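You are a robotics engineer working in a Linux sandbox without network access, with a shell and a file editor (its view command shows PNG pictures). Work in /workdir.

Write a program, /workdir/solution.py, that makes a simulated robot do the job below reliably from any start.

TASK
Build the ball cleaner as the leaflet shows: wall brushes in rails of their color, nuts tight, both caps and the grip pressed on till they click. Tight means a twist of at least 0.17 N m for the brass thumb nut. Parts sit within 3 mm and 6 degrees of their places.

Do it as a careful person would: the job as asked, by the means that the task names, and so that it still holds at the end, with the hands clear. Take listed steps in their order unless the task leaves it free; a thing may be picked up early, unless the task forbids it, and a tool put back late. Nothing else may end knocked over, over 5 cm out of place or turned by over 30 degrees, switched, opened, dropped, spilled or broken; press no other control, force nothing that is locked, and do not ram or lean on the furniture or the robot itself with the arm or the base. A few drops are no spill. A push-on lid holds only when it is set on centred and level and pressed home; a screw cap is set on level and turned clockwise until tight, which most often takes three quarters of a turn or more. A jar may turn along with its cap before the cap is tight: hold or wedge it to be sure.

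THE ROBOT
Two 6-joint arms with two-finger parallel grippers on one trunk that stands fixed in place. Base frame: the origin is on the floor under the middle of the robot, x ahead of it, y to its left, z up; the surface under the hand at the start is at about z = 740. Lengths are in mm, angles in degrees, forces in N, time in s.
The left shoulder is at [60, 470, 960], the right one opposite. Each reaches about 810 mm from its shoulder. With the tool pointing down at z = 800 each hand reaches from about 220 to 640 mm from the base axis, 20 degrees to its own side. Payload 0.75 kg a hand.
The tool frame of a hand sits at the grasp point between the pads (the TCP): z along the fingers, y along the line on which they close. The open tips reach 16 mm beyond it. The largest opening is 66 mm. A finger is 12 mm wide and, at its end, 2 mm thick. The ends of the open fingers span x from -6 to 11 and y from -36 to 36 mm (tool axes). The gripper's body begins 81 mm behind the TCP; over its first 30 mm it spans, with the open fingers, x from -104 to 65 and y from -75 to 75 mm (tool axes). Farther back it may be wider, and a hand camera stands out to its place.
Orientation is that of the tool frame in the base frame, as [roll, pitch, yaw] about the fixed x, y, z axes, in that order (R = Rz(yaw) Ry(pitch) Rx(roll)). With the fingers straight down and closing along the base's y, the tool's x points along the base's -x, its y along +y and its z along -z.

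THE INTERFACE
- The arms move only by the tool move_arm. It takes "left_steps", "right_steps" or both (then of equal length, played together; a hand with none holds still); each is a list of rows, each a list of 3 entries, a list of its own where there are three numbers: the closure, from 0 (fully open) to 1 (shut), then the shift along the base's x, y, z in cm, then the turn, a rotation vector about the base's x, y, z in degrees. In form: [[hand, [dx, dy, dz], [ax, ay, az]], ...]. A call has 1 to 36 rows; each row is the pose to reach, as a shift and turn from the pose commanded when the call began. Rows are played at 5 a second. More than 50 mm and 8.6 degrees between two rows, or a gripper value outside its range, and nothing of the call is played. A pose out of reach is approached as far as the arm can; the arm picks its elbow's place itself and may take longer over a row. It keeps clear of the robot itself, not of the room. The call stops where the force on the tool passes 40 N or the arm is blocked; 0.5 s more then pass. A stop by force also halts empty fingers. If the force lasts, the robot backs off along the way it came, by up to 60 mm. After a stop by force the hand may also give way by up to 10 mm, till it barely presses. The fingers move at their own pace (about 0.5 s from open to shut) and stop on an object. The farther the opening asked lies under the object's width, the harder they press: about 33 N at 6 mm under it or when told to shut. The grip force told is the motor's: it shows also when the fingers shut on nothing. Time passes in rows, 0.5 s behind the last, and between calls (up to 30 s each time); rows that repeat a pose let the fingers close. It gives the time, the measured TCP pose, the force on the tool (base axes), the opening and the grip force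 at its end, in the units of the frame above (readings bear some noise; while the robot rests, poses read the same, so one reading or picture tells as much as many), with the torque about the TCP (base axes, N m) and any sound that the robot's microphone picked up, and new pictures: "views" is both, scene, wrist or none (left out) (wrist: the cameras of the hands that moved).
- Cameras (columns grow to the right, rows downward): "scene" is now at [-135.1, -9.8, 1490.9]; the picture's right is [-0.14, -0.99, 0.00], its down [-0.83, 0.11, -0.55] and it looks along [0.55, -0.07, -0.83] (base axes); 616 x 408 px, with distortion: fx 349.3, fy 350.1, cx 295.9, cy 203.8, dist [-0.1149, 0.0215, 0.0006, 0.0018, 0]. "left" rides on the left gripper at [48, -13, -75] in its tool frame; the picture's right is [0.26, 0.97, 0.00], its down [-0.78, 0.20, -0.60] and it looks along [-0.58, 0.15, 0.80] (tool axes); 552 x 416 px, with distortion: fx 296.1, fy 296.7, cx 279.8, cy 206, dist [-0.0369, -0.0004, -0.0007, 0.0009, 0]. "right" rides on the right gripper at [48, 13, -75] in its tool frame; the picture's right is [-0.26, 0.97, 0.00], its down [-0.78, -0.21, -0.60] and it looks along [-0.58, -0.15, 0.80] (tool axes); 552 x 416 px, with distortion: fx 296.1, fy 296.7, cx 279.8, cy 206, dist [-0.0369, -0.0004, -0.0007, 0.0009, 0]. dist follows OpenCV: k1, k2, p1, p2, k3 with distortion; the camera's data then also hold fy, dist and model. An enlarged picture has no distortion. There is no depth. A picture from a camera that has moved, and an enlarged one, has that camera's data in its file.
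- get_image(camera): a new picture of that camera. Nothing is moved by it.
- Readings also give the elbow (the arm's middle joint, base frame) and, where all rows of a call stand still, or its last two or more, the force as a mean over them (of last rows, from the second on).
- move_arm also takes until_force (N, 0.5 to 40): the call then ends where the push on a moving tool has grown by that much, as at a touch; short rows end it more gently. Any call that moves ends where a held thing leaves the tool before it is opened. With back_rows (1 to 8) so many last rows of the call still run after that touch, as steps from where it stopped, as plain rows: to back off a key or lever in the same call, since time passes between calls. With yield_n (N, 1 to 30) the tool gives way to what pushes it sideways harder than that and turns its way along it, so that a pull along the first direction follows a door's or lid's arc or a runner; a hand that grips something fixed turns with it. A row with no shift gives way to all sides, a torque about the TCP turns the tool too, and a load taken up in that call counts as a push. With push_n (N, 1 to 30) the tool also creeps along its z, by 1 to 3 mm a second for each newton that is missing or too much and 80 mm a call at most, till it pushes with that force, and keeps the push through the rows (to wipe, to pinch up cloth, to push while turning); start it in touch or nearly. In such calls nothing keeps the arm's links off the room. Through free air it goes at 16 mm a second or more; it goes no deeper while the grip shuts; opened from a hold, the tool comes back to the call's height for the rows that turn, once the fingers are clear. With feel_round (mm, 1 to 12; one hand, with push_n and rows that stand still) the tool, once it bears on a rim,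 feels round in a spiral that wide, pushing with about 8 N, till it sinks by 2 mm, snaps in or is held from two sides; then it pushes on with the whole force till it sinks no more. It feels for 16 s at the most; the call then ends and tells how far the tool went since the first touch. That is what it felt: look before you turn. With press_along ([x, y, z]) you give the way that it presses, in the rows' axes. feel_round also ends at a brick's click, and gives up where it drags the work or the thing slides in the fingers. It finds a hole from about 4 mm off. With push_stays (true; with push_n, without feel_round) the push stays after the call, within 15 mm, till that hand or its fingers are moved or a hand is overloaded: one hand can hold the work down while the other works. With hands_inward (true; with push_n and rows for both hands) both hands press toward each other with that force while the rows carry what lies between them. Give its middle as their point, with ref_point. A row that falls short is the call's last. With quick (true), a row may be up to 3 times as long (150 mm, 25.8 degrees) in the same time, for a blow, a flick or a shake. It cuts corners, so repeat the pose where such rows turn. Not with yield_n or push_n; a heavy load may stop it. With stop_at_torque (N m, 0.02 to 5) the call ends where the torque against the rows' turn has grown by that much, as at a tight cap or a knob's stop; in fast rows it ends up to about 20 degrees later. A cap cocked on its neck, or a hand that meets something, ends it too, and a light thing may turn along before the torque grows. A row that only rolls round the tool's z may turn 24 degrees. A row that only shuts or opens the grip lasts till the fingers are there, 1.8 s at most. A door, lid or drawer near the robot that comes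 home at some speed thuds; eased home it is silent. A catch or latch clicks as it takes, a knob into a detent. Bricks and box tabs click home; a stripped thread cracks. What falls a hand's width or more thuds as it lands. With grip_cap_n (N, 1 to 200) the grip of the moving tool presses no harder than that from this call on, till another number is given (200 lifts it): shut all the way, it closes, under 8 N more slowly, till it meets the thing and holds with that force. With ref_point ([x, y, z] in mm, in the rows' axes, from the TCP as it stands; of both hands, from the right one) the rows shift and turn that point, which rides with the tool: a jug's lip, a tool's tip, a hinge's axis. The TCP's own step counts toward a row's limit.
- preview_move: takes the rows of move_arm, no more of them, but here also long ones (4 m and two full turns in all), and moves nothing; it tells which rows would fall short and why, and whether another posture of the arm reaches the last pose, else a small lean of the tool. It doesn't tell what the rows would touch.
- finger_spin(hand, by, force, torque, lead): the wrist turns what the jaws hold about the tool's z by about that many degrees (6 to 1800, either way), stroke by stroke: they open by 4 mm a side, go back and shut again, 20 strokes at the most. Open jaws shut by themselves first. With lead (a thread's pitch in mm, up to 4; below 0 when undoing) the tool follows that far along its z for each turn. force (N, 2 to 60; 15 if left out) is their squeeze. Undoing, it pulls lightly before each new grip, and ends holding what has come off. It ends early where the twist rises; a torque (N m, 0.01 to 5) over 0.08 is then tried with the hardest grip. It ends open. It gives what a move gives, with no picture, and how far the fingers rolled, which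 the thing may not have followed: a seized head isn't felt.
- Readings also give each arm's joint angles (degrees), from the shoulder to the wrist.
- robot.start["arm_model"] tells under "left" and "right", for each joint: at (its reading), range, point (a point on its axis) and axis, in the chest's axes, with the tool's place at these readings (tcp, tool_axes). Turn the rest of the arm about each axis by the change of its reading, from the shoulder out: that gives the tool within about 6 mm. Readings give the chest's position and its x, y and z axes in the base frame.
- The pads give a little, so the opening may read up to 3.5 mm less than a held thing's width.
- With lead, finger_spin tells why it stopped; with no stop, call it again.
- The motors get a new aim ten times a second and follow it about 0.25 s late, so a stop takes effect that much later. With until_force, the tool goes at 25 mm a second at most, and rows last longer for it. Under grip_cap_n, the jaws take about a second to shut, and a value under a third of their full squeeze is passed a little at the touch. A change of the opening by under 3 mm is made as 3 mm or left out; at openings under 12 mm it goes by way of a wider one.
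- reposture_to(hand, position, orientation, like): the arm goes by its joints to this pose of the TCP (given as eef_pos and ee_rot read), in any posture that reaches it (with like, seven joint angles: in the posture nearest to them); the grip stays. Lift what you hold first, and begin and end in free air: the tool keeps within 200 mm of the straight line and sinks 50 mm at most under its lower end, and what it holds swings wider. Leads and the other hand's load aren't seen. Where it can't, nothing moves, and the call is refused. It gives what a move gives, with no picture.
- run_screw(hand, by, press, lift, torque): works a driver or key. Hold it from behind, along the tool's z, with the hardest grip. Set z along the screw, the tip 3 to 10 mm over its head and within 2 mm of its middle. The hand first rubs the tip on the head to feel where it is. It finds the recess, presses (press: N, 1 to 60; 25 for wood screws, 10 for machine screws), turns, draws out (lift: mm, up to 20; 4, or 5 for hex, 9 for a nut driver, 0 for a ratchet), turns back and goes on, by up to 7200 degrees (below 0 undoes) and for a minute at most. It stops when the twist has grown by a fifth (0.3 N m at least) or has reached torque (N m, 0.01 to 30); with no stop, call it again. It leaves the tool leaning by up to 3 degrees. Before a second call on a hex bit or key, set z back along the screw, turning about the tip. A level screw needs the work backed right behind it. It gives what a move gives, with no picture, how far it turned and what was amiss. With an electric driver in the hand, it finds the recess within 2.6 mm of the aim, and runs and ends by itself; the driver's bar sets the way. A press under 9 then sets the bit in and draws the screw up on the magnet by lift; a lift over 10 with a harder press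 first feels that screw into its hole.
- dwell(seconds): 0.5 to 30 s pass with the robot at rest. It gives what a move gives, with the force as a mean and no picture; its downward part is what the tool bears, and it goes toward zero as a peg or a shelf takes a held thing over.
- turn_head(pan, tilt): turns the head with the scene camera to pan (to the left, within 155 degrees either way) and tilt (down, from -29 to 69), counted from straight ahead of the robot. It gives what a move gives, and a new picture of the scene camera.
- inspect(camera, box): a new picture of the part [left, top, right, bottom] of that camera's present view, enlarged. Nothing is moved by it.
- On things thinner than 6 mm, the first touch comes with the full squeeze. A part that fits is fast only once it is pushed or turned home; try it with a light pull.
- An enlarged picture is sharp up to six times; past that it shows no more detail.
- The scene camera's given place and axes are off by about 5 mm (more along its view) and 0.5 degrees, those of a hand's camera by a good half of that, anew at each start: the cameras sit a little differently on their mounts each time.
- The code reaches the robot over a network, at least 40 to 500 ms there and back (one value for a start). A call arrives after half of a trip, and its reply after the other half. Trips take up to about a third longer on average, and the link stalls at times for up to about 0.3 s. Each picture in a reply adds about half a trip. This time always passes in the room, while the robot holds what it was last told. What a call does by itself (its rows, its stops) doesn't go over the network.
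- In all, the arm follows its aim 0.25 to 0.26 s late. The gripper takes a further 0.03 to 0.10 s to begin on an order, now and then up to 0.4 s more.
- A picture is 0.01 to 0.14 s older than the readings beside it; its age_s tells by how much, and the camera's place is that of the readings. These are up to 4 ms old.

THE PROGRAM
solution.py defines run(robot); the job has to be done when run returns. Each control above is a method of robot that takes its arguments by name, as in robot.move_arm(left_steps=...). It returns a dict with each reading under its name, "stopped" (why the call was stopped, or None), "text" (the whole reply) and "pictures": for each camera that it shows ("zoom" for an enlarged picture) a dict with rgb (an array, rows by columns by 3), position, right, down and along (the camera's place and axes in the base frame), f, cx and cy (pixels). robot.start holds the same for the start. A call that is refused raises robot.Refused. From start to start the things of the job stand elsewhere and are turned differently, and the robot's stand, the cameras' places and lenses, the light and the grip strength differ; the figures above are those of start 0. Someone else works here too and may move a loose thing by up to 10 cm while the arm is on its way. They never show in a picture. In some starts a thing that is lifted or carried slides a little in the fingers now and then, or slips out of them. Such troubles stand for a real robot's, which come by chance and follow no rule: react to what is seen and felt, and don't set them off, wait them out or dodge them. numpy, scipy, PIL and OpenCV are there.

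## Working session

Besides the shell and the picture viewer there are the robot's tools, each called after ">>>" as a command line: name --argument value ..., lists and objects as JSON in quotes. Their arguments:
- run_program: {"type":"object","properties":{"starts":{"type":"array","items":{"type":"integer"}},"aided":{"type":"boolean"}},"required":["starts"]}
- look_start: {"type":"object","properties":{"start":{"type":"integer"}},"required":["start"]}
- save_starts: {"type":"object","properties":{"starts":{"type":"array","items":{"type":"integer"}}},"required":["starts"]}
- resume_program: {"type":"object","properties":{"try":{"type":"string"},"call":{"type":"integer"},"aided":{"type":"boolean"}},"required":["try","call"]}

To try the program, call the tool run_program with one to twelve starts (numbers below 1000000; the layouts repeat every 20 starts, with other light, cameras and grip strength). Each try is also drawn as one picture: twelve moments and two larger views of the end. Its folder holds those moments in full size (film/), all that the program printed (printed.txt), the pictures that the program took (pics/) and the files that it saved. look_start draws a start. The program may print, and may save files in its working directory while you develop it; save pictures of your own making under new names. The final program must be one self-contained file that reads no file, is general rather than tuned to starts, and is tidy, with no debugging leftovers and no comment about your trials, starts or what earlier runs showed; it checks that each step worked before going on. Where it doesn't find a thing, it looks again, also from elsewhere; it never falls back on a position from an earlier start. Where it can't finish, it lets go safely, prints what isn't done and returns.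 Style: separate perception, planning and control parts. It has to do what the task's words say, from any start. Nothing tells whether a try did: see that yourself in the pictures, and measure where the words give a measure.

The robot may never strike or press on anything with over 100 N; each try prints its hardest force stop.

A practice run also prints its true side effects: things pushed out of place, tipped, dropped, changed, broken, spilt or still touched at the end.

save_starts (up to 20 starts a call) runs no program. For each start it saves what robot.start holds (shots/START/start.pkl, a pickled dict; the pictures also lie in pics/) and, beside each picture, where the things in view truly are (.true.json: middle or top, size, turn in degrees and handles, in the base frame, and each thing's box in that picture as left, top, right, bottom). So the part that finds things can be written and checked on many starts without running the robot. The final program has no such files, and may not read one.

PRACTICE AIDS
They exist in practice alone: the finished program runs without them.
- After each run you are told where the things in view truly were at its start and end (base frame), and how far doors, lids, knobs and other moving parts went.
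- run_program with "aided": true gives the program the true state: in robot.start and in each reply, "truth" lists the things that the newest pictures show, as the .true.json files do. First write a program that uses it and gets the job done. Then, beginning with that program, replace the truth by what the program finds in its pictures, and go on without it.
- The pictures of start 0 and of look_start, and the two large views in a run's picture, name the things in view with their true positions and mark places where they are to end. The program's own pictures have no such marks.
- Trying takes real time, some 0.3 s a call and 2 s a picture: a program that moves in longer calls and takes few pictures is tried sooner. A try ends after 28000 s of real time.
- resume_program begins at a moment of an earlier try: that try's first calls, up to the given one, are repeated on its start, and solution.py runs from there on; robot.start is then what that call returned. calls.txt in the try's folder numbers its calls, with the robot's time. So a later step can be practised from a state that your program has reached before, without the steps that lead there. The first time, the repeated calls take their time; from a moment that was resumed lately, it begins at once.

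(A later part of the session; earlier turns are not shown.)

```bash
cd /workdir && cat src/f_control.py
```

```text
# =============================================================================
# Control: moving two soft arms
# =============================================================================

FULL_SQUEEZE = 200


class Arm:
    """One arm: its readings, its estimated tool and camera, and the aim that its motors hold.

    A joint sags from its aim and rests anywhere within a friction band, so the aim has to lead it.
    Each move also scatters a little, so where the aim lies is learnt over several moves.
    """

    BAND = np.array([0.23, 0.74, 0.35, 0.04, 0.12, 0.17])
    SCATTER = 0.12
    SAG = np.array([0, 0.23, 0.2, 1.3, 1.3, 0]) / 100
    STIFFNESS = np.array([1.35, 3.9, 3.8, 0.8, 1.0, 0.25])
    READ_STIFFNESS = np.array([1.5, 2.0, 2.0, 0.45, 0.45, 0.25])
    REACH = 588.0

    def __init__(self, side, start, belief):
        self.side, self.sign = side, 1 if side == "left" else -1
        chest = pose(start["chest position"], np.transpose(start["chest axes"]))
        self.chain = Chain(start["arm_model"][side], chest)
        self.shoulder = self.chain.points[1]
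        # Whether the last joint counts clockwise or the other way, as seen along the fingers.
        self.sense = np.sign(self.chain.axes[5] @ self.chain.tool[:3, 2])
        self.linkage = Linkage(belief, self.chain, self.chain.rest)
        self.read(start)
        self.tool = Frame(belief, self.linkage, np.eye(4), spread(1.5, 1.5, 2, 0.5, 0.5, 0.5))
        mount = inverse(self.reading) @ Picture(start["pictures"][side]).read
        self.camera = Frame(belief, self.tool, mount, spread(3, 3, 3, 0.4, 0.4, 0.4))
        self.opening = self.width
        self.lose_aim()

    def read(self, reply):
        def value(name):
            return np.array(reply[f"{self.side}_{name}"], float)

        self.reading = pose(value("eef_pos"), Rotation.from_euler("xyz", value("ee_rot"), True).as_matrix())
        self.force, self.torque = value("force"), value("torque")
        self.width, self.squeeze = float(value("grip_width")), float(value("gripper_force"))
        rounded_joints = value("joint angles")[Chain.JOINTS]
        joints = self.chain.solve(self.reading, rounded_joints)
        self.joints = rounded_joints if joints is None else joints
        self.linkage.read(self.joints)

    @property
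    def closure(self):
        return float(np.clip(1 - self.opening / OPEN, 0, 1))

    @property
    def twist(self):
        """The torque with which the hand turns something clockwise."""
        return -self.torque @ self.reading[:3, 2]

    def lose_aim(self):
        """Guesses the aim anew after the robot has changed it by itself."""
        self.aim, self.unsure = self.joints + self.slack(), np.full(6, 0.4 ** 2)

    def learn_aim(self, moved, lead):
        """Takes in a free move: each joint that slid trails the aim by its lead."""
        slid = (np.abs(moved) > 0.1) & (np.abs(lead) > 0.01)
        slack = np.where(slid, lead, np.clip(self.aim - self.joints, -self.BAND, self.BAND))
        self.unsure = self.unsure + (0.02 + 0.01 * np.linalg.norm(moved[:5])) ** 2
        gain = self.unsure / (self.unsure + self.SCATTER ** 2)
        self.aim = self.aim + gain * (self.joints + slack - self.aim)
        self.unsure *= 1 - gain * slid

    def tool_at(self, joints):
        return self.chain.links(self.linkage.true_joints(joints))[0] @ self.tool.local

    def stretch(self, goal):
        """How far the wrist is from the shoulder with the tool at this pose."""
        return np.linalg.norm(apply(goal, (0, 0, -200)) - self.shoulder)

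    def bend(self, goal):
        """About how far the wrist is bent with the tool at this pose."""
        away, stretch = apply(goal, (0, 0, -200)) - self.shoulder, self.stretch(goal)
        upper, fore = np.linalg.norm(np.diff(self.chain.points[[1, 2, 4]], axis=0), axis=1)
        dip = np.arccos(np.clip((fore ** 2 + stretch ** 2 - upper ** 2) / (2 * fore * stretch), -1, 1)) \
            - np.arcsin(away[2] / stretch)
        forearm = np.r_[np.cos(dip) * away[:2] / np.linalg.norm(away[:2]), -np.sin(dip)]
        return np.degrees(np.arccos(np.clip(forearm @ goal[:3, 2], -1, 1)))

    def posture(self, goal, near=None):
        """Joint readings that put the tool truly at this pose, or None."""
        joints = self.linkage.solve(goal @ inverse(self.tool.local), self.chain.guess(goal) if near is None else near)
        if near is None and joints is not None:
            joints[5] = wrap(joints[5])
        low, high = self.chain.limits.T
        margin = 1 if near is None else -1
        return joints if joints is not None and np.all((joints > low + margin) & (joints < high - margin)) else None

    def line(self, goal, start=None, partly=False):
        """Postures along a straight way of the tool from a posture to a pose, or `partly` as far as it goes."""
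        way = [self.joints if start is None else start]
        first = self.tool_at(way[0])
        twist = pose_twist(inverse(first) @ goal)
        count = int(max(np.linalg.norm(twist[:3]) / 12, np.linalg.norm(twist[3:]) / 8)) + 1
        for share in np.arange(1, count + 1) / count:
            joints = self.posture(first @ twist_pose(share * twist), way[-1])
            if joints is None and not partly:
                raise Mishap(f"the {self.side} arm cannot reach {goal[:3, 3].round()}")
            way.append(way[-1] if joints is None else joints)
        return way

    def effort(self, way, speed):
        """How many rows each stretch of a way needs at a speed in mm for each row."""
        tools = [self.chain.links(joints)[0] for joints in way]
        steps = np.array([pose_twist(inverse(a) @ b) for a, b in zip(tools, tools[1:])])
        return np.maximum(np.linalg.norm(steps[:, :3], axis=1) / speed,
                          np.linalg.norm(steps[:, 3:], axis=1) / min(7.0, speed / 2.5)) + 1e-6

    def paced(self, way, speed):
        """One posture for each row, starting and ending gently."""
        rows = np.r_[0, np.cumsum(self.effort(way, speed))]
        count = int(np.ceil(rows[-1] + 1.5))
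        paces = np.minimum(1, np.minimum(np.arange(count) + 1, np.arange(count)[::-1] + 0.5) / 2)
        marks = np.cumsum(paces) / paces.sum() * rows[-1]
        return np.column_stack([np.interp(marks, rows, column) for column in np.transpose(way)])

    def leading(self, postures):
        """The aims that draw the joints through these postures against their friction."""
        aims, lead, resting = [], np.zeros(6), self.joints
        for joints in postures:
            moving = np.abs(joints - resting) > 0.05
            lead = np.where(moving, np.sign(joints - resting) * self.BAND, lead)
            resting = np.where(moving, joints, resting)
            aims.append(joints + lead)
        return aims

    def straining(self, force):
        """How far the aim must lie beyond the joints to push with a force."""
        tool, points, axes = self.chain.links(self.joints)
        bend = np.cross(axes, tool[:3, 3] - points) @ force / 1000 / self.STIFFNESS
        return bend + np.clip(bend, -self.BAND, self.BAND)

    def slack(self):
        """How far the aim lies from the joints, as the force reading tells."""
        points, axes = self.chain.links(self.joints)[1:]
        torques = np.r_[np.cross(axes, points[4] - points)[:3] @ self.force / 1000, axes[3:] @ self.torque]
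        return -torques / self.READ_STIFFNESS

    def rows(self, aims):
        """The aims as rows of move_arm."""
        start, *tools = (self.chain.links(aim - self.SAG * self.chain.levers(aim))[0] for aim in [self.aim, *aims])
        return [[self.closure, ((tool - start)[:3, 3] / 10).tolist(),
                 turn_vector(tool[:3, :3] @ start[:3, :3].T).tolist()] for tool in tools]

    def lumps(self):
        """The arm and the hand as lumps that can hide things, with their poses."""
        points = self.chain.links(self.joints)[1]
        limbs = [(Wedge(np.vstack([points[a] + 38 * CUBE, points[b] + 38 * CUBE])), np.eye(4))
                 for a, b in ((1, 2), (2, 4))]
        return limbs + [(lump, self.tool.pose) for lump in PALM]


class Body:
    """The robot's controls; every reply updates both arms and the count of parts that clicked home."""

    def __init__(self, robot, belief):
        self.robot = robot
        self.left, self.right = self.arms = [Arm(side, robot.start, belief) for side in ("left", "right")]
        self.clicks = 0

    def call(self, control, **arguments):
        try:
            reply = getattr(self.robot, control)(**arguments)
        except self.robot.Refused as refusal:
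            raise Mishap(f"{control} was refused: {refusal}") from refusal
        if "left_eef_pos" in reply:
            for arm in self.arms:
                arm.read(reply)
        heard = str(reply.get("heard"))
        self.clicks += heard.count("snap") + heard.count("click") - heard.count("pop")
        return reply

    def play(self, tracks, **limits):
        """Plays a list of aims for each arm; returns why they were stopped, or None."""
        length = max(len(aims) for aims in tracks.values())
        tracks = {arm: list(aims) + [aims[-1]] * (length - len(aims)) for arm, aims in tracks.items()}
        first, stopped = 0, None
        while first < length and not stopped:
            last = min(length, first + 36)
            reply = self.call("move_arm", **{f"{arm.side}_steps": arm.rows(aims[first:last])
                                             for arm, aims in tracks.items()}, **limits)
            stopped = reply["stopped"] or ("out of reach" if "out of reach" in reply["text"] else None)
            for arm, aims in tracks.items():
                arm.aim = aims[last - 1]
                if stopped:
                    arm.lose_aim()
            first = last
        return stopped

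    def follow(self, ways, speed, free=True):
        """Draws the arms along ways of postures, through `free` air or not; returns why they were stopped."""
        tracks = {arm: arm.leading(arm.paced(way, speed)) for arm, way in ways.items()}
        before = {arm: arm.joints for arm in ways}
        stopped = self.play(tracks)
        if free and not stopped:
            for arm, way in ways.items():
                arm.learn_aim(arm.joints - before[arm], tracks[arm][-1] - way[-1])
        return stopped

    def strain(self, arm, aim):
        """Eases the aim of an arm that bears on something to a new one."""
        return self.play({arm: [*np.linspace(arm.aim, aim, 5)[1:], aim]})

    def grip(self, arm, opening):
        """Opens or shuts a hand that stands still."""
        arm.opening = min(opening, OPEN)
        self.play({arm: [arm.aim] * 3}, grip_cap_n=FULL_SQUEEZE)

    def roll(self, arm, angle, pace=22, aim=None, **limits):
        """Waits for the fingers, takes up an aim and rolls to a clockwise angle; returns why it was stopped."""
        start = arm.aim if aim is None else aim
        end = np.r_[start[:5], arm.sense * angle]
        return self.play({arm: [arm.aim, *np.linspace(start, end, int(abs(end - start)[5] / pace) + 2)]}, **limits)
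```

```bash
cd /workdir && cat src/g_skills.py
```

```text
# =============================================================================
# Control: moves that are guided by pictures
# =============================================================================

# Sideways offsets at which a part is tried on its seat, one after another.
PROBES = np.array([(0, 0)] * 3 + [polar(0.8 + 0.11 * i, 137.5 * i) for i in range(15)])
# The crank's square is also tried at these turns.
PROBE_TURNS = np.diff([0, 0, 0, 0, 5, -5, 0, 10, -10, 5, -5, 0, 15, -15, 0, 20, -20, 10, 0])
CRANK_PLAY = spread(0.3, 0.3, 0.5, 2, 0.3, 3)
PRESS_FORCES = (10, 15, 19, 23, 28, 33)
ROLL, STROKES, DROP_PER_STROKE, NUT_SQUEEZE = 160, 14, 0.9, 22
# In N m: the rise that ends a stroke, the twist that is aimed at, and the least that is tight beyond the friction.
NUT_RISE, NUT_TWIST, NUT_TIGHT = 0.19, 0.39, 0.3
NEAREST_AIM = 222.0
CLEARANCE = 22.0


class Skills:
    """Carrying, taking, setting in, pressing and screwing, on top of the arms and the scene."""

    def __init__(self, body, scene):
        self.body, self.scene = body, scene

    def held(self, arm):
        return next((thing for thing in self.scene.things if thing.parent is arm.tool), None)

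    def holder(self, part):
        return next((arm for arm in self.body.arms if part.parent is arm.tool), None)

    def outline(self, arm):
        """Points of the fingertips and of what they hold, in the tool's frame."""
        tips = np.array([(3, side * (arm.width / 2 + 3), 17) for side in (-1, 1)])
        part = self.held(arm)
        return tips if part is None else np.vstack([tips, apply(inverse(arm.tool.pose), part.corners)])

    def bulk(self, arm):
        return np.vstack([self.outline(arm), PALM_CORNERS])

    def raised(self, arm, goal, lowest):
        """A pose over `goal` with all of the hand and its load above a height, drawn in to stay in reach."""
        goal = lifted(goal, max(0, lowest - apply(goal, self.bulk(arm))[:, 2].min()))
        while arm.stretch(goal) > arm.REACH:
            inward = (arm.shoulder - apply(goal, (0, 0, -200))) * (1, 1, 0)
            goal = pose(3 * inward / np.linalg.norm(inward)) @ goal
        return goal

    def route(self, arm, goal):
        """Postures that take the hand up, over all that stands on its way, and down to a pose."""
        end = arm.posture(goal)
        if end is None:
            raise Mishap(f"the {arm.side} arm cannot reach {goal[:3, 3].round()}")
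        swept = np.vstack([apply(arm.tool_at(joints), self.bulk(arm)) for joints in np.linspace(arm.joints, end, 20)])
        lowest = self.scene.table.pose[2, 3] + CLEARANCE
        for thing in self.scene.things:
            corners = thing.corners
            near = np.all((swept > corners.min(0) - 45)[:, :2] & (swept < corners.max(0) + 45)[:, :2], axis=1)
            if thing.parent is not arm.tool and np.any(near & (swept[:, 2] < corners[:, 2].max() + 60)):
                lowest = max(lowest, corners[:, 2].max() + CLEARANCE)
        rise = arm.line(self.raised(arm, arm.tool.pose, lowest), partly=True)
        sink = arm.line(self.raised(arm, goal, lowest), end, partly=True)[::-1]
        middle = [arm.posture(self.raised(arm, arm.tool_at(joints), lowest), joints)
                  for joints in np.linspace(rise[-1], sink[0], 16)[1:-1]]
        return rise + [joints for joints in middle if joints is not None] + sink

    def parking(self, arms):
        """Ways to the side of the table for those of some arms that are not there."""
        goals = {arm: hand_pose((340, arm.sign * 540, 960)) for arm in arms}
        return {arm: self.route(arm, goal) for arm, goal in goals.items()
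                if np.linalg.norm((arm.tool.pose - goal)[:3, 3]) > 60}

    def move(self, ways, speed=32, free=True):
        """Follows ways, and checks that nothing stopped the arms and that they still hold their loads."""
        stopped = self.body.follow(ways, speed, free) if ways else None
        for arm in ways:
            part = self.held(arm)
            if part is not None and (arm.width < part.grasp.width - 6 or "left the tool" in str(stopped)):
                part.lose()
                raise Mishap(f"the {part.name} slipped out of the fingers")
        if stopped:
            raise Mishap(f"a move was stopped: {stopped}")

    def park(self):
        """Lets go of what the hands only pinch, and takes them out of the way."""
        for arm in self.body.arms:
            if self.held(arm) is None and arm.opening < arm.width - 1:
                self.body.grip(arm, arm.width + 10)
        self.move(self.parking(self.body.arms))

    def travel(self, arm, goal):
        """Takes a hand to a pose, with the other one out of its way."""
        ways = self.parking([other for other in self.body.arms if other is not arm])
        if arm.sign * goal[1, 3] < 120:
            self.move(ways)
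            ways = {}
        self.move({arm: self.route(arm, goal), **ways})

    def settle(self, arm, goal, within=1.0, tries=3):
        """Goes straight to a pose and trims until the fingertips and their load are there within some mm."""
        points = self.outline(arm)
        for _ in range(tries):
            miss = apply(goal, points) - apply(arm.tool.pose, points)
            if np.linalg.norm(miss * (1, 1, 0.4), axis=1).max() < within:
                return
            self.move({arm: arm.line(goal)}, 12)
            if (arm.tool.pose - goal)[2, 3] > 3 and arm.force[2] > 9:
                arm.lose_aim()
                raise Mishap("something is in the way")

    def rise(self, arm, height):
        self.move({arm: arm.line(self.raised(arm, lifted(arm.tool.pose, height), 0), partly=True)}, 12)

    def look(self, arm, *things):
        """Measures things with what they stand on; the head helps with large loads and where the hand fails."""
        base, target, load = things[0].root, things[-1], self.held(arm)
        order = list(dict.fromkeys([base, *self.scene.turning_with(things[0]), *things]))
        shot = self.scene.hand_shot(arm)
        views = [{thing: self.scene.measure(shot, thing) for thing in order}]
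        if False in (views[0][base], views[0][target]) or target is load and load.size > 200:
            shot = self.scene.zoom(np.vstack([thing.corners for thing in order]))
            views.append({thing: self.scene.measure(shot, thing) for thing in order})
        if base is self.scene.tub and not views[0][base] and views[-1][base] is False:
            raise Mishap("the tub is not where it was")
        if not any(view[target] for view in views) and any(view[target] is False for view in views):
            if target is load:
                load.loosen(load.doubt)
            else:
                target.miss()
            raise Mishap(f"the {target.name} is not where it was")

    def peer(self, arm, goal):
        """A picture from an empty hand at a pose."""
        arm.opening = OPEN
        self.travel(arm, goal)
        shot = self.scene.hand_shot(arm)
        for base in self.scene.things:
            if base.name in BASES:
                self.scene.measure(shot, base)
        return shot

    def approach(self, arm, thing, grasp):
        """Brings the fingers just over a thing, looking at it on the way."""
        arm.opening = grasp.opening
        above = np.clip(thing.top - (thing.pose @ grasp.frame)[2, 3], -6, 14) + 12
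        self.travel(arm, lifted(thing.pose @ grasp.tool, above + 25))
        self.look(arm, thing)
        self.settle(arm, lifted(thing.pose @ grasp.tool, above), 1.5)
        self.look(arm, thing)
        thing.grasp = grasp

    def holding(self, arm, thing):
        """Tells whether shut fingers are as far apart as a thing is wide."""
        return abs(arm.width + 1.3 - thing.grasp.width) < 4

    def pinch(self, arm, thing):
        """Shuts the fingers on a thing that they have approached."""
        self.settle(arm, thing.pose @ thing.grasp.tool, 1.2)
        self.body.grip(arm, 0)
        thing.root.loosen(standing(1.5, 0.5))
        if not self.holding(arm, thing):
            thing.miss()
            raise Mishap(f"the fingers missed the {thing.name}")

    def take(self, arm, part):
        """Takes a part and lifts it straight up, off what holds it."""
        self.pinch(arm, part)
        part.ride_on(arm.tool)
        grasp = part.grasp
        part.doubt = carried(grasp.frame, spread(3, 0.3, 3, 1, 6, 2))
        part.loosen(carried(grasp.frame, spread(0.7, 3, 0.7, 3, 1.5, 3 if grasp.flat else 1)))
        off = pose_twist(inverse(grasp.frame) @ grasp.tool @ part.local @ grasp.frame)
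        fixed = [1, 3, 5] if grasp.flat else [1, 3]
        part.constrain(adjoint(inverse(grasp.frame))[fixed], -off[fixed], [0.25, 0.7, 1.0][:len(fixed)])
        arm.unsure += 0.15 ** 2
        self.rise(arm, 28)
        self.look(arm, part)

    def lower(self, arm, part, place, aside=(0, 0)):
        """Lowers a held part in short steps, so that it never bears hard on anything; returns its offset."""
        lowest = place.leave - 3
        while True:
            height = max(place.offset_of(part)[2] - 7, lowest)
            self.move({arm: arm.line(place.tool_for(part, height, aside))}, 5, free=False)
            offset = place.offset_of(part)
            if offset[2] > height + (2.2 if arm.force[2] > 4.5 else 5.5) or height == lowest:
                return offset

    def insert(self, arm, part, place):
        """Brings a held part over its seat and down into it; where it catches, it is lifted and tried anew."""
        self.travel(arm, place.tool_for(part, place.entry + HOVER))
        part.loosen(0.03 * part.doubt)
        self.look(arm, place.base, part)
        height, drift = place.entry, np.zeros(2)
        for count, probe in enumerate(PROBES):
            if part.name == "crank":
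                place.base.shift(upright(yaw=PROBE_TURNS[count]))
            inside = height < place.entry - 4
            aside = np.zeros(2) if inside else probe - drift
            self.move({arm: arm.line(place.tool_for(part, height + (2.5 if inside else 6.5), aside))}, 12)
            if count % 3 == 0:
                part.loosen(0.03 * part.doubt if count else 0)
                self.look(arm, place.base, part)
            if not inside:
                self.move({arm: arm.line(place.tool_for(part, height + 2.5, aside))}, 12)
            offset = self.lower(arm, part, place, aside)
            if offset[2] < place.leave + 2.5:
                return
            height = min(offset[2], place.entry + 3)
            drift += (np.clip(offset[:2] - aside, -1.5, 1.5) - drift) / (count + 2)
        raise Mishap(f"the {part.name} does not go in")

    def set_down(self, arm, part, place):
        """Lays a held part on the table."""
        self.travel(arm, place.tool_for(part, 25))
        self.look(arm, part)
        self.settle(arm, place.tool_for(part, 7), 1.5)
        self.lower(arm, part, place)
        self.release(arm, part, place)
        part.doubt = carried(pose(rotation=place.seat[:3, :3].T), standing(4, 3))

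    def back_off(self, arm, thing):
        """Opens the fingers round a thing, rises clear of it and looks at it."""
        self.body.grip(arm, thing.grasp.width + 8)
        self.rise(arm, min(thing.top - apply(arm.tool.pose, PINCH)[2], 20) + 25)
        self.look(arm, thing)

    def release(self, arm, part, place):
        """Lets go of a part at a place, and measures how it sits."""
        yaw = 2 if part.period else 0.01
        sitting = lifted(place.seat, 0 if part.fast else place.rest)
        part.put(place.base, sitting, spread(0.7, 0.7, 2 + (place.leave - place.rest) / 4, 1, 1, yaw))
        part.doubt = spread(2, 2, 4 + place.leave / 2, 3, 3, 2.5 * yaw)
        part.root.loosen(standing(0.7, 0.3))
        self.back_off(arm, part)
        play = min(2, 100 / part.size)
        part.doubt = CRANK_PLAY if part.name == "crank" else spread(0.5, 0.5, 0.5, play, play, min(play, yaw))

    def bear_down(self, arm, part, touch):
        """Pushes straight down from a pose, harder and harder, until a part clicks home."""
        clicks = self.body.clicks
        self.move({arm: arm.line(lifted(touch, -2))}, 5, free=False)
        for force in PRESS_FORCES:
            posture = arm.line(lifted(touch, (arm.tool.pose - touch)[2, 3]))[-1]
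            if self.body.clicks > clicks or self.body.strain(arm, posture + arm.straining((0, 0, -force))):
                break
        part.fast |= self.body.clicks > clicks
        self.body.strain(arm, arm.joints)
        part.root.loosen(standing(0.7, 0.3))

    def poke(self, arm, part, grasp):
        """Presses on the top of a part with shut fingers."""
        self.approach(arm, part, grasp)
        touch = part.pose @ grasp.tool
        self.settle(arm, lifted(touch, 4), 0.8)
        self.bear_down(arm, part, touch)
        part.loosen(spread(0.5, 0.5, 3, 1, 1, 0.01))
        self.rise(arm, 25)

    def steer(self, arm, grip, grasp, press):
        """Pinches the grip, presses it down its pin if told to, and points the crank as in the leaflet."""
        self.approach(arm, grip, grasp)
        self.pinch(arm, grip)
        crank, rotor = grip.parent, grip.parent.parent
        if press:
            self.bear_down(arm, grip, arm.tool.pose)
            grip.shift(pose((0, 0, CRANK_TOP - grip.local[2, 3])))
        rotor.shift(upright(yaw=-yaw_of(rotor.local @ crank.local)))
        for _ in range(2):
            self.move({arm: arm.line(grip.pose @ grasp.tool)}, 5, free=False)
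        rotor.loosen(spread(0.3, 0.3, 0.3, 1, 1, 2))
        crank.loosen(spread(0.3, 0.3, 0.5, 1.5, 0.5, 1))
        grip.loosen(spread(0.2, 0.2, 1.5, 0.5, 0.5, 0.01))
        self.back_off(arm, grip)

    def stroke(self, arm, nut, place):
        """Rolls the open hand back round a nut, and turns the nut on; tells whether it began to hold against that."""
        arm.opening = nut.grasp.width + 10
        self.body.roll(arm, -ROLL, grip_cap_n=FULL_SQUEEZE)
        self.look(arm, nut)
        height = np.clip(place.offset_of(nut)[2], 0, place.leave)
        yaw = yaw_of(inverse(place.pose) @ arm.tool.pose @ inverse(nut.grasp.tool))
        goal = place.pose @ upright(z=height, yaw=yaw) @ nut.grasp.tool
        self.settle(arm, goal, 0.8, 2)
        arm.opening = 0
        sinking = arm.leading(arm.line(lifted(goal, -1.5)))[-1]
        stopped = self.body.roll(arm, ROLL, 18, sinking, grip_cap_n=NUT_SQUEEZE, stop_at_torque=NUT_RISE)
        nut.shift(pose((0, 0, -min(height, DROP_PER_STROKE))))
        nut.loosen(spread(0.1, 0.1, 0.7, 0.3, 0.3, 0.01))
        nut.root.loosen(standing(1, 0.5))
        return bool(stopped) or arm.twist > NUT_RISE + 0.05 or not self.holding(arm, nut)

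    def wrench(self, arm, nut):
        """Takes a nut anew and twists it in small steps, past a pair of its flats; returns the greatest torque."""
        self.back_off(arm, nut)
        self.approach(arm, nut, nut.grasp)
        self.pinch(arm, nut)
        twists = [0]
        while twists[-1] < NUT_TWIST and self.holding(arm, nut) and (len(twists) < 11 or twists[-1] > max(twists[:-1])):
            self.body.roll(arm, arm.sense * arm.aim[5] + 5)
            twists.append(arm.twist)
        self.body.strain(arm, arm.joints)
        return max(twists)

    def screw(self, arm, nut, grasp, place):
        """Turns a nut down its stud in strokes of the wrist, and makes it tight."""
        nut.fast = True
        self.approach(arm, nut, grasp)
        tight = any(self.stroke(arm, nut, place) and self.wrench(arm, nut) > NUT_TIGHT for _ in range(STROKES))
        self.back_off(arm, nut)
        if not tight or place.offset_of(nut)[2] > 3:
            raise Mishap(f"the {nut.name} does not get tight")

    def draw(self, arm, tool):
        """Draws what the fingers pinch to a pose, leading it by as much as it lags, and lets the arm go slack."""
        lag = np.zeros(6)
        for _ in range(4):
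            aims = [joints + lag for joints in arm.paced(arm.line(tool), 12)]
            aims = [aim for aim in aims if arm.chain.links(aim)[0][0, 3] > NEAREST_AIM]
            if not aims or self.body.play({arm: aims}) or np.linalg.norm((arm.tool.pose - tool)[:2, 3]) < 5:
                break
            lag = 0.9 * (arm.aim - arm.joints)
        self.body.strain(arm, arm.joints)

    def drag(self, arm, tub, grasp, goal):
        """Slides the tub over the table."""
        self.approach(arm, tub, grasp)
        self.pinch(arm, tub)
        self.draw(arm, goal @ grasp.tool)
        moved = inverse(tub.parent.pose) @ arm.tool.pose @ inverse(grasp.tool)
        tub.put(tub.parent, upright(*moved[:2, 3], 0, yaw_of(moved)), standing(8, 6))
        self.back_off(arm, tub)
```

```bash
cd /workdir && cat dev/harness.py dev/common.py; cat dev/ed.py; grep -n "seal ring" runs/023_start105/say.txt | head -60
```

```text
# ---- development harness ----
import pickle, os, sys, time as _time, json, traceback
np.set_printoptions(precision=2, suppress=True, linewidth=170)
LOG = []
CAP = [1e9]
class TimeUp(Exception): pass
class Recorder:
    def __init__(s, robot):
        s._r = robot; s.start = robot.start; s.Refused = robot.Refused; s.n = 0; s.time = robot.start.get('time'); s.truth = robot.start.get('truth')
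    def __getattr__(s, name):
        def f(**kw):
            if s.time > CAP[0]: raise TimeUp()
            r = getattr(s._r, name)(**kw); s.n += 1; s.time = r.get('time', s.time); s.truth = r.get('truth', s.truth)
            LOG.append(dict(n=s.n, name=name, args=kw, reply={k: ({c: {a: b for a, b in p.items() if a != 'rgb'} for c, p in v.items()} if k == 'pictures' else v) for k, v in r.items()}))
            extra = [l for l in r['text'].splitlines() if not l.startswith(('time', 'left_', 'right_', 'chest', 'head', 'left joints', 'right joints', 'stops so far'))]
            if name not in ('inspect', 'get_image', 'turn_head') and (extra or r['stopped']): say('   >>', name, r['stopped'], '||', ' | '.join(extra)[:700])
            return r
        return f
REC = None
_out = []
def say(*a):
    _out.append(f"[{REC.n} {REC.time}] " + ' '.join(str(x) for x in a))
def overlay(pic, members, T, bl, col, im=None, scale=2):
    if im is None: im = cv2.resize(np.ascontiguousarray(pic.rgb[:, :, ::-1]), None, fx=scale, fy=scale, interpolation=cv2.INTER_CUBIC)
    o = Outline(pic, members, T, bl, limit=1500)
    if len(o):
        for u, v in pic.project(apply(T, o.points)):
            cv2.circle(im, (int(((u + .5) * scale - .5) * 4), int(((v + .5) * scale - .5) * 4)), 4, col, -1, cv2.LINE_AA, 2)
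    return im
_match = Scene.match
_ims = {}
FITS = []
def match(self, shot, frame, members, blockers, least, doubt=None):
    t0 = _time.process_time()
    prior = frame.seen_from(shot.camera)[0]
    f = _match(self, shot, frame, members, blockers, least, doubt)
    name = getattr(frame, 'name', 'fingers'); cam = 'scene' if shot.camera is self.head else [a.side for a in self.body.arms if a.camera is shot.camera][0]
    tw = pose_twist(inverse(prior) @ f.pose)
    say(f"  fit {cam} {name}{'+' if len(members) > 1 else ''} share {f.share:.2f} n {f.count} twist {tw.round(1)} {_time.process_time() - t0:.1f}s", '' if f.share >= least else 'REJECTED')
    key = f"{REC.n:03d}_{cam}"
    im = overlay(shot.picture, members, f.pose, blockers, ((255, 0, 255) if len(members) > 1 else (0, 255, 255)) if f.share >= least else (0, 0, 255), _ims.get(key))
    _ims.clear(); _ims[key] = im
    cv2.imwrite(f"o_{key}.jpg", im, [cv2.IMWRITE_JPEG_QUALITY, 88])
    FITS.append(dict(n=REC.n, cam=cam, name=name, pose=f.pose, cov=f.cov, share=f.share, joints={a.side: a.joints for a in self.body.arms}, aim={a.side: a.aim for a in self.body.arms}, width={a.side: a.width for a in self.body.arms}, world=frame.pose, campose=shot.camera.pose, group=len(members)))
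    return f
Scene.match = match
def truth_pose(t):
    yaw = t['yaw'] + 90; c = np.array(t['centre'], float); n = t['name']
    name = {'ball cleaner tub': 'tub', 'round floor brush': 'floor brush', 'paddle rotor': 'rotor', 'teal bushing': 'bushing', 'ball cleaner lid': 'lid', 'crank arm': 'crank', 'brass thumb nut': 'nut', 'green port cap': 'port cap', 'black shaft cap': 'shaft cap', 'red crank grip': 'grip'}.get(n, n)
    if 'grip' in n: name = 'grip'
    if name not in KINDS: return None, None
    m = KINDS[name].model; mid = (m.low + m.high) / 2
    if name == 'rotor': mid = np.array([-10.2, 0, 44])
    T = upright(0, 0, 0, yaw); T[:3, 3] = c - apply(T, mid)
    return name, T
def dev_run(robot, main):
    global REC
    REC = Recorder(robot)
    try: main(REC)
    except TimeUp: say('TIME UP')
    except BaseException as e:
        say('EXC', traceback.format_exc()[-1500:]); print(traceback.format_exc()[-600:])
    finally:
        pickle.dump(dict(log=LOG, fits=FITS, start={k: v for k, v in robot.start.items() if k != 'pictures'}), open('log.pkl', 'wb'))
        open('say.txt', 'w').write('\n'.join(_out) + '\n')
_follow = Body.follow
def follow(self, ways, speed, free=True):
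    r = _follow(self, ways, speed, free)
    for a, w in ways.items():
        say(f"move {a.side[0]} by {(a.tool_at(w[-1]) - a.tool_at(w[0]))[:3,3].round(1)} off {(a.tool.pose - a.tool_at(w[-1]))[:3,3].round(1)} Fz {a.force[2]} w {a.width}" + ('' if free else ' C'))
    return r
Body.follow = follow
_grip = Body.grip
def grip(self, a, opening):
    _grip(self, a, opening); say('grip', a.side, a.opening, '->', a.width, a.squeeze, a.force)
Body.grip = grip
_strain = Body.strain
def strain(self, a, aim):
    r = _strain(self, a, aim); say('  strain', a.tool.pose[:3, 3].round(1), 'F', a.force, 'T', a.torque, 'w', a.width, 'clicks', self.clicks); return r
Body.strain = strain
_roll = Body.roll
def roll(self, a, angle, *b, **k):
    r = _roll(self, a, angle, *b, **k); say('  ROLL to', round(angle, 1), 'STOP' if r else '', 'J7', a.joints[5].round(1), 'aim', a.aim[5].round(1), 'pos', a.tool.pose[:3, 3].round(1), 'F', a.force, 'T', a.torque, 'w', a.width, a.squeeze); return r
Body.roll = roll
def truths():
    out = []
    for t in REC.truth or []:
        n, T = truth_pose(t)
        if n: out.append((n, T, t))
    return out
def say_truth(scene, *names):
    T = truths(); tub = [p for n, p, _ in T if n == 'tub']
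    for n, p, t in T:
        if n in names:
            q = inverse(tub[0]) @ p if tub and n != 'tub' else p
            if n == 'tub' or not tub or np.linalg.norm(q[:2, 3]) < 130: say('   TRUTH', n, q[:3, 3].round(1), round(yaw_of(q), 1), {k: v for k, v in t.items() if k not in ('name', 'centre', 'yaw', 'box', 'camera', 'size')})
_lower = Skills.lower
def lower(self, arm, part, place, aside=(0, 0)):
    say('  before lower', pose_twist(inverse(place.pose) @ part.pose).round(1), 'aside', np.round(aside, 1))
    h = _lower(self, arm, part, place, aside)
    say('  LOWERED', part.name, h.round(1), pose_twist(inverse(place.pose) @ part.pose)[3:].round(1), 'F', arm.force)
    return h
Skills.lower = lower
_approach = Skills.approach
def approach(self, arm, part, grasp):
    t = part.pose @ grasp.tool
    say('===== APPROACH', part.name, arm.side, grasp.frame[:3, 3].round(), 'yaw', round(yaw_of(grasp.frame)), 'lean', round(180 - tilt_of(grasp.tool)), 'tilt', round(180 - tilt_of(t)), 'w', grasp.width, 'at', part.pose[:3, 3].round())
    _approach(self, arm, part, grasp)
Skills.approach = approach
_take = Skills.take
def take(self, arm, part):
    _take(self, arm, part); say('  in hand', pose_twist(part.grasp.tool @ part.local).round(1))
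Skills.take = take
_release = Skills.release
def release(self, arm, part, place):
    try: _release(self, arm, part, place)
    finally:
        say('  RELEASED', part.name, pose_twist(inverse(place.pose) @ part.pose).round(1)); say_truth(self.scene, part.name, 'rotor' if place.base is not part.root else '')
Skills.release = release
_steer = Skills.steer
def steer(self, arm, grip, grasp, press):
    crank = grip.parent
    try: _steer(self, arm, grip, grasp, press)
    finally:
        say('  STEERED', press, 'clicks', self.body.clicks, 'crank', pose_twist(inverse(self.scene.tub.pose) @ crank.pose).round(1), 'grip', pose_twist(grip.local).round(1)); say_truth(self.scene, 'rotor', 'crank', 'grip')
Skills.steer = steer
_screw = Skills.screw
def screw(self, arm, nut, grasp, place):
    try: _screw(self, arm, nut, grasp, place)
    finally: say('  SCREWED', place.offset_of(nut).round(1)); say_truth(self.scene, 'nut', 'tub', 'lid')
_wrench = Skills.wrench
def wrench(self, arm, nut):
    r = _wrench(self, arm, nut); say('  WRENCHED', round(r, 2)); say_truth(self.scene, 'nut'); return r
Skills.wrench = wrench
Skills.screw = screw
_drag = Skills.drag
def drag(self, arm, tub, grasp, goal):
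    _drag(self, arm, tub, grasp, goal); say('  DRAGGED', tub.pose[:3, 3].round(1), round(yaw_of(tub.pose), 1)); say_truth(self.scene, 'tub')
Skills.drag = drag
_survey = Scene.survey
def survey(self):
    t0 = _time.process_time(); _survey(self)
    say('SURVEY', f'{_time.process_time() - t0:.0f}s', 'missing', [t.name for t in self.missing], '; '.join(f"{t.name} {t.pose[:3, 3].round()} {yaw_of(t.pose):.0f}" for t in self.things if not t.rides_on(self.tub)))
Scene.survey = survey
_accept = Scene.accept
def accept(self, thing, sightings):
    top = sorted(sightings, key=lambda s: -s.score)[:4]
    say('  SIGHT', thing.name, ' | '.join(f"{s.score:.2f} {s.ground[:3, 3].round()} y{yaw_of(s.ground):.0f} t{tilt_of(s.stance.rest):.0f}" for s in top))
    return _accept(self, thing, sightings)
Scene.accept = accept
_realign = Scene.realign
def realign(self, shot, thing):
    r = _realign(self, shot, thing); say('  REALIGN', r); return r
Scene.realign = realign
_mishap = Halt.__init__
def mishap(self, *a):
    _mishap(self, *a); say('MISHAP' if isinstance(self, Mishap) else 'HALT', *a)
Halt.__init__ = mishap
def layout(robot):
    d = [np.abs(np.array(pickle.load(open(f'/workdir/shots/{i}/start.pkl', 'rb'))['left_eef_pos']) - robot.start['left_eef_pos']).sum() for i in range(20)]
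    return int(np.argmin(d))
def steps(*names):
    return [next(s for s in LEAFLET if s.part == n) for n in names]
def finish(job):
    job.skills.park(); tub = job.scene.tub; job.scene.measure(job.scene.zoom(np.vstack([tub.corners, tub.corners + 50 * UP])), tub); say_truth(job.scene, *KIT)
final_run = run
def run(robot): dev_run(robot, main)
DROPS = {}
_insert0 = Skills.insert
def insert0(self, arm, part, place):
    if DROPS.get(part.name):
        share = DROPS[part.name].pop(0)
        self.move(self.parking([o for o in self.body.arms if o is not arm]))
        aims = arm.leading(arm.paced(self.route(arm, place.tool_for(part, place.entry + HOVER)), 32)); n = share
        rows = arm.rows(aims[:n + 2])
        for r in rows[n - 1:]: r[0] = float(max(0, 1 - (part.grasp.width + 8) / 66))
        self.body.call('move_arm', **{f'{arm.side}_steps': rows}); arm.lose_aim(); self.body.grip(arm, 0)
        say('DEV DROP', part.name, 'from', part.pose[:3, 3].round()); part.lose()
        raise Mishap(f'the {part.name} was let go')
    _insert0(self, arm, part, place)
Skills.insert = insert0
_hunt = Scene.hunt
def hunt(self, thing, shot, area, hints):
    t0 = _time.process_time(); r = _hunt(self, thing, shot, area, hints)
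    say('  HUNT', thing.name, np.round(area.middle), r, thing.pose[:3, 3].round(1), 'tilt', round(tilt_of(thing.pose)), f'{_time.process_time() - t0:.0f}s')
    for n, p, t in truths():
        if n == thing.name and np.linalg.norm(p[:2, 3] - area.middle) < 220: say('    TRUE', {k: v for k, v in t.items() if k not in ('box', 'camera')})
    return r
Scene.hunt = hunt
_set_down = Skills.set_down
def set_down(self, arm, part, place):
    say('  SET DOWN', part.name, place.pose[:3, 3].round(), 'tilt', round(tilt_of(place.pose))); _set_down(self, arm, part, place)
Skills.set_down = set_down
def edit(p, *pairs):
    s=open(p).read()
    for a,b in pairs:
        assert s.count(a)==1,(p,a,s.count(a))
        s=s.replace(a,b)
    open(p,'w').write(s)
def between(p,a,b=None):
    s=open(p).read(); i=s.index(a); return s[i:s.index(b,i)] if b else s[i:]
17:[5 6.1]   SIGHT seal ring 1.21 [607. 364. 746.] y0 t0 | 1.16 [608. 364. 745.] y-110 t0 | 1.14 [608. 365. 745.] y110 t0 | 1.11 [608. 364. 745.] y140 t0
18:[5 6.1]   fit scene seal ring share 0.74 n 583 twist [ 0.  -0.1 -3.4  0.1  0.2 -0. ] 0.1s 
47:[5 6.1] SURVEY 23s missing [] board [568. 301. 740.] -0; board [ 566. -282.  740.] -0; tub [504.  -2. 740.] -3; lid [ 600. -344.  764.] -0; seal ring [607. 364. 758.] 0; floor brush [604. 362. 749.] -0; rotor [476. 301. 749.] 60; red wall brush [463. 185. 749.] 0; blue wall brush [674. 185. 749.] 2; red wall brush [604. 185. 749.] 2; blue wall brush [534. 185. 749.] 2; port cap [ 469. -170.  749.] -0; crank [ 462. -247.  749.] -0; grip [ 466. -393.  749.] -0; bushing [470. 406. 749.] -0; nut [ 542. -157.  749.] -0; nut [ 607. -157.  749.] -0; nut [ 672. -157.  749.] -0; shaft cap [ 527. -220.  749.] -0
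82:[38 93.4] ===== APPROACH seal ring left [ 5. 75.  3.] yaw -4 lean 0 tilt 0 w 9 at [607. 365. 758.]
86:[40 99.4]   fit left seal ring share 0.76 n 87 twist [-1.  -0.1  1.8  0.4  0.2 -0.6] 0.0s 
89:[42 101.8]   fit left seal ring share 0.73 n 105 twist [-0.2  0.   0.3  0.1  0.  -0.1] 0.0s 
94:[46 108.4] MISHAP the fingers missed the seal ring
114:[51 113.7] SURVEY 1s missing ['seal ring'] board [573. 297. 740.] -0; board [ 571. -285.  740.] -0; tub [297. -43. 740.] 5; lid [ 605. -347.  764.] -0; floor brush [609. 359. 749.] -0; rotor [481. 297. 749.] 60; red wall brush [468. 182. 749.] 1; blue wall brush [679. 181. 749.] 2; red wall brush [609. 182. 749.] 2; blue wall brush [539. 182. 749.] 2; port cap [ 474. -173.  749.] -0; crank [ 468. -251.  749.] -0; grip [ 471. -396.  749.] -0; bushing [475. 403. 749.] -0; nut [ 547. -160.  749.] -0; nut [ 612. -160.  749.] -0; nut [ 677. -160.  749.] -0; shaft cap [ 532. -224.  749.] -0
115:[53 113.7]   SIGHT seal ring 1.19 [607. 352. 759.] y-110 t0 | 1.19 [613. 362. 744.] y-110 t0 | 1.19 [606. 370. 760.] y110 t0 | 1.18 [612. 362. 746.] y110 t0
116:[53 113.7]   fit scene seal ring share 0.75 n 570 twist [-1.1  1.1 -1.4  0.1  0.1  0. ] 0.1s 
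117:[53 113.7]   HUNT seal ring [611. 360.] True [611.5 361.3 758.3] tilt 0 4s
118:[53 113.7]     TRUE {'name': 'seal ring', 'centre': [615.0, 363.0, 763.0], 'size': [188.0, 178.0, 5.0], 'yaw': -90.0, 'tilt': 0, 'foot_top_z': [761.0, 766.0]}
119:[53 113.7] ===== APPROACH seal ring left [  5. -75.   7.] yaw 4 lean 0 tilt 0 w 9 at [611. 361. 758.]
122:[55 127.0]   fit left seal ring share 0.63 n 161 twist [ 2.6 -1.5  2.  -0.6  0.5  0.8] 0.1s 
126:[58 130.8]   fit left seal ring share 0.63 n 143 twist [ 0.3  0.2 -0.1 -0.1  0.3  0.2] 0.1s 
131:[63 137.9]   fit left seal ring share 0.49 n 71 twist [ 0.6  0.3  0.  -0.3  0.4 -0.7] 0.1s 
132:[64 137.9]   fit scene seal ring share 0.66 n 259 twist [-0.6 -0.6  2.4  1.   0.5  0. ] 0.1s 
134:[64 137.9]   SET DOWN seal ring [240. 200. 739.] tilt 0
136:[66 145.2]   fit left seal ring share 0.10 n 82 twist [-0.5 -1.1  0.6 -0.   0.1 -0.2] 0.1s REJECTED
137:[67 145.2]   fit scene seal ring share 0.14 n 199 twist [ 2.9  3.7  2.3  0.4 -0.6  0.2] 0.1s REJECTED
138:[67 145.2] MISHAP the seal ring is not where it was
158:[72 153.0] SURVEY 1s missing [] board [572. 297. 739.] -0; board [ 571. -286.  739.] 0; tub [297. -44. 739.] 5; lid [ 605. -347.  763.] -0; seal ring [340. 618. 957.] -4; floor brush [608. 359. 748.] -0; rotor [481. 297. 748.] 60; red wall brush [468. 181. 748.] 1; blue wall brush [679. 181. 748.] 2; red wall brush [609. 181. 748.] 2; blue wall brush [539. 181. 748.] 2; port cap [ 474. -174.  748.] 0; crank [ 468. -251.  748.] -0; grip [ 472. -396.  748.] 0; bushing [475. 402. 748.] -0; nut [ 547. -160.  748.] 0; nut [ 612. -161.  748.] 0; nut [ 677. -161.  748.] 0; shaft cap [ 532. -224.  748.] 0
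159:[72 153.0]   SET DOWN seal ring [240. 200. 739.] tilt 0
162:[73 161.4] MISHAP the seal ring slipped out of the fingers
182:[78 167.8] SURVEY 1s missing ['seal ring'] board [572. 297. 739.] -0; board [ 571. -286.  739.] 0; tub [297. -44. 739.] 5; lid [ 605. -347.  763.] -0; floor brush [608. 359. 748.] -0; rotor [481. 297. 748.] 60; red wall brush [468. 181. 748.] 1; blue wall brush [679. 181. 748.] 2; red wall brush [609. 181. 748.] 2; blue wall brush [539. 181. 748.] 2; port cap [ 474. -173.  748.] 0; crank [ 468. -251.  748.] -0; grip [ 472. -396.  748.] 0; bushing [475. 402. 748.] -0; nut [ 547. -160.  748.] 0; nut [ 612. -160.  748.] 0; nut [ 677. -161.  748.] 0; shaft cap [ 532. -224.  748.] 0
183:[81 167.8]   SIGHT seal ring 1.04 [259. 191. 737.] y106 t0 | 1.03 [262. 182. 725.] y106 t0 | 0.96 [259. 173. 737.] y-113 t0 | 0.95 [272. 181. 738.] y-3 t0
184:[81 167.8]   fit scene seal ring share 0.73 n 415 twist [ 0.1 -0.5 -1.  -0.2 -0.   0. ] 0.1s 
185:[81 167.8]   HUNT seal ring [240. 198.] True [262.  181.9 736.5] tilt 1 3s
186:[81 167.8]     TRUE {'name': 'seal ring', 'centre': [257.0, 195.0, 742.0], 'size': [188.0, 178.0, 5.0], 'yaw': 16.0, 'tilt': 0, 'foot_top_z': [740.0, 745.0]}
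187:[81 167.8] ===== APPROACH seal ring left [ 69. -31.   7.] yaw -114 lean 0 tilt 1 w 9 at [262. 182. 736.]
189:[83 180.8]   fit left seal ring share 0.67 n 99 twist [-4.3 -0.5  8.5  0.7 -0.2 -0.4] 0.1s 
191:[85 183.0]   fit left seal ring share 0.73 n 112 twist [ 1.6  0.1 -0.4  0.6 -0.1  0.2] 0.1s 
195:[88 188.2] MISHAP the fingers missed the seal ring
215:[93 193.6] SURVEY 1s missing ['seal ring'] board [572. 297. 740.] -0; board [ 571. -285.  741.] 0; tub [297. -43. 741.] 5; lid [ 605. -347.  764.] -0; floor brush [608. 359. 750.] -0; rotor [481. 297. 749.] 60; red wall brush [468. 182. 749.] 1; blue wall brush [679. 182. 749.] 2; red wall brush [609. 182. 749.] 2; blue wall brush [538. 182. 749.] 2; port cap [ 473. -173.  750.] 0; crank [ 467. -251.  750.] -0; grip [ 471. -396.  749.] 0; bushing [474. 402. 750.] -0; nut [ 547. -160.  750.] 0; nut [ 612. -160.  750.] 0; nut [ 677. -160.  750.] 0; shaft cap [ 532. -223.  750.] 0
216:[96 193.6]   SIGHT seal ring 0.95 [262. 182. 726.] y-4 t0 | 0.94 [259. 173. 738.] y-113 t0 | 0.94 [272. 182. 739.] y-3 t0 | 0.93 [259. 192. 739.] y106 t0
217:[96 193.6]   HUNT seal ring [261. 182.] False [261.1 181.9 740. ] tilt 1 4s
218:[96 193.6]     TRUE {'name': 'seal ring', 'centre': [257.0, 195.0, 742.0], 'size': [188.0, 178.0, 5.0], 'yaw': 16.0, 'tilt': 0, 'foot_top_z': [740.0, 745.0]}
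219:[100 193.6]   SIGHT seal ring -0.43 [ 143. -189.  742.] y-82 t0 | -0.46 [ 149. -160.  741.] y54 t0 | -0.49 [ 134. -163.  741.] y71 t0 | -0.50 [ 133. -164.  742.] y-71 t0
220:[100 193.6]   HUNT seal ring [292   0] False [261.1 181.9 740. ] tilt 1 4s
221:[100 193.6]     TRUE {'name': 'seal ring', 'centre': [257.0, 195.0, 742.0], 'size': [188.0, 178.0, 5.0], 'yaw': 16.0, 'tilt': 0, 'foot_top_z': [740.0, 745.0]}
222:[104 193.6]   SIGHT seal ring 0.57 [149. 616. 743.] y-79 t0 | -0.48 [142. 617. 748.] y-49 t0 | -0.50 [142. 622. 748.] y49 t0 | -0.51 [143. 613. 749.] y-85 t0
223:[104 193.6]   HUNT seal ring [292 390] False [261.1 181.9 740. ] tilt 1 4s
224:[104 193.6]     TRUE {'name': 'seal ring', 'centre': [257.0, 195.0, 742.0], 'size': [188.0, 178.0, 5.0], 'yaw': 16.0, 'tilt': 0, 'foot_top_z': [740.0, 745.0]}
225:[106 193.6]   SIGHT seal ring 0.63 [ 137. -589.  735.] y-130 t0 | -0.43 [ 135. -603.  739.] y-36 t0 | -0.47 [ 150. -613.  741.] y-24 t0 | -0.47 [ 159. -625.  742.] y14 t0
226:[106 193.6]   HUNT seal ring [ 292 -390] False [261.1 181.9 740. ] tilt 1 2s
227:[109 193.6]   SIGHT seal ring 
228:[109 193.6]   HUNT seal ring [578   0] False [261.1 181.9 740. ] tilt 1 2s
229:[113 193.6]   SIGHT seal ring -0.59 [529. 242. 752.] y-30 t0 | -0.59 [598. 266. 747.] y-177 t0 | -0.60 [546. 246. 755.] y-31 t0 | -0.61 [529. 241. 755.] y56 t0
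230:[113 193.6]   HUNT seal ring [578 390] False [261.1 181.9 740. ] tilt 1 5s
231:[115 193.6]   SIGHT seal ring -0.47 [ 615. -347.  764.] y-0 t0
232:[115 193.6]   HUNT seal ring [ 578 -390] False [261.1 181.9 740. ] tilt 1 2s
237:[117 235.5]   SIGHT seal ring 0.92 [262. 180. 725.] y-59 t0 | 0.91 [268. 173. 737.] y-50 t0 | 0.12 [262. 180. 725.] y-4 t0 | 0.06 [262. 180. 725.] y-114 t0
238:[117 235.5]   HUNT seal ring [261. 182.] False [261.1 181.9 740. ] tilt 1 1s
239:[117 235.5]     TRUE {'name': 'seal ring', 'centre': [257.0, 195.0, 742.0], 'size': [188.0, 178.0, 5.0], 'yaw': 16.0, 'tilt': 0, 'foot_top_z': [740.0, 745.0]}
245:[120 245.9]   SIGHT seal ring -0.76 [185.  76. 740.] y82 t0 | -0.77 [185.  57. 743.] y-168 t0 | -0.80 [215.  70. 740.] y124 t0 | -0.82 [211.  60. 740.] y112 t0
246:[120 245.9]   HUNT seal ring [297. -43.] False [261.1 181.9 740. ] tilt 1 1s
251:[122 250.3]   SIGHT seal ring -0.67 [350.  51. 741.] y-175 t0 | -0.71 [345.  42. 749.] y-53 t0 | -0.73 [328.  46. 741.] y-161 t0 | -0.73 [350.  61. 741.] y32 t0
252:[122 250.3]   HUNT seal ring [437. -43.] False [261.1 181.9 740. ] tilt 1 1s
258:[125 261.4]   SIGHT seal ring -0.72 [224. -36. 750.] y-46 t0 | -0.74 [223. -23. 748.] y49 t0 | -0.76 [185.  57. 742.] y-36 t0 | -0.76 [206. -31. 740.] y-152 t0
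259:[125 261.4]   HUNT seal ring [297.  97.] False [261.1 181.9 740. ] tilt 1 1s
```

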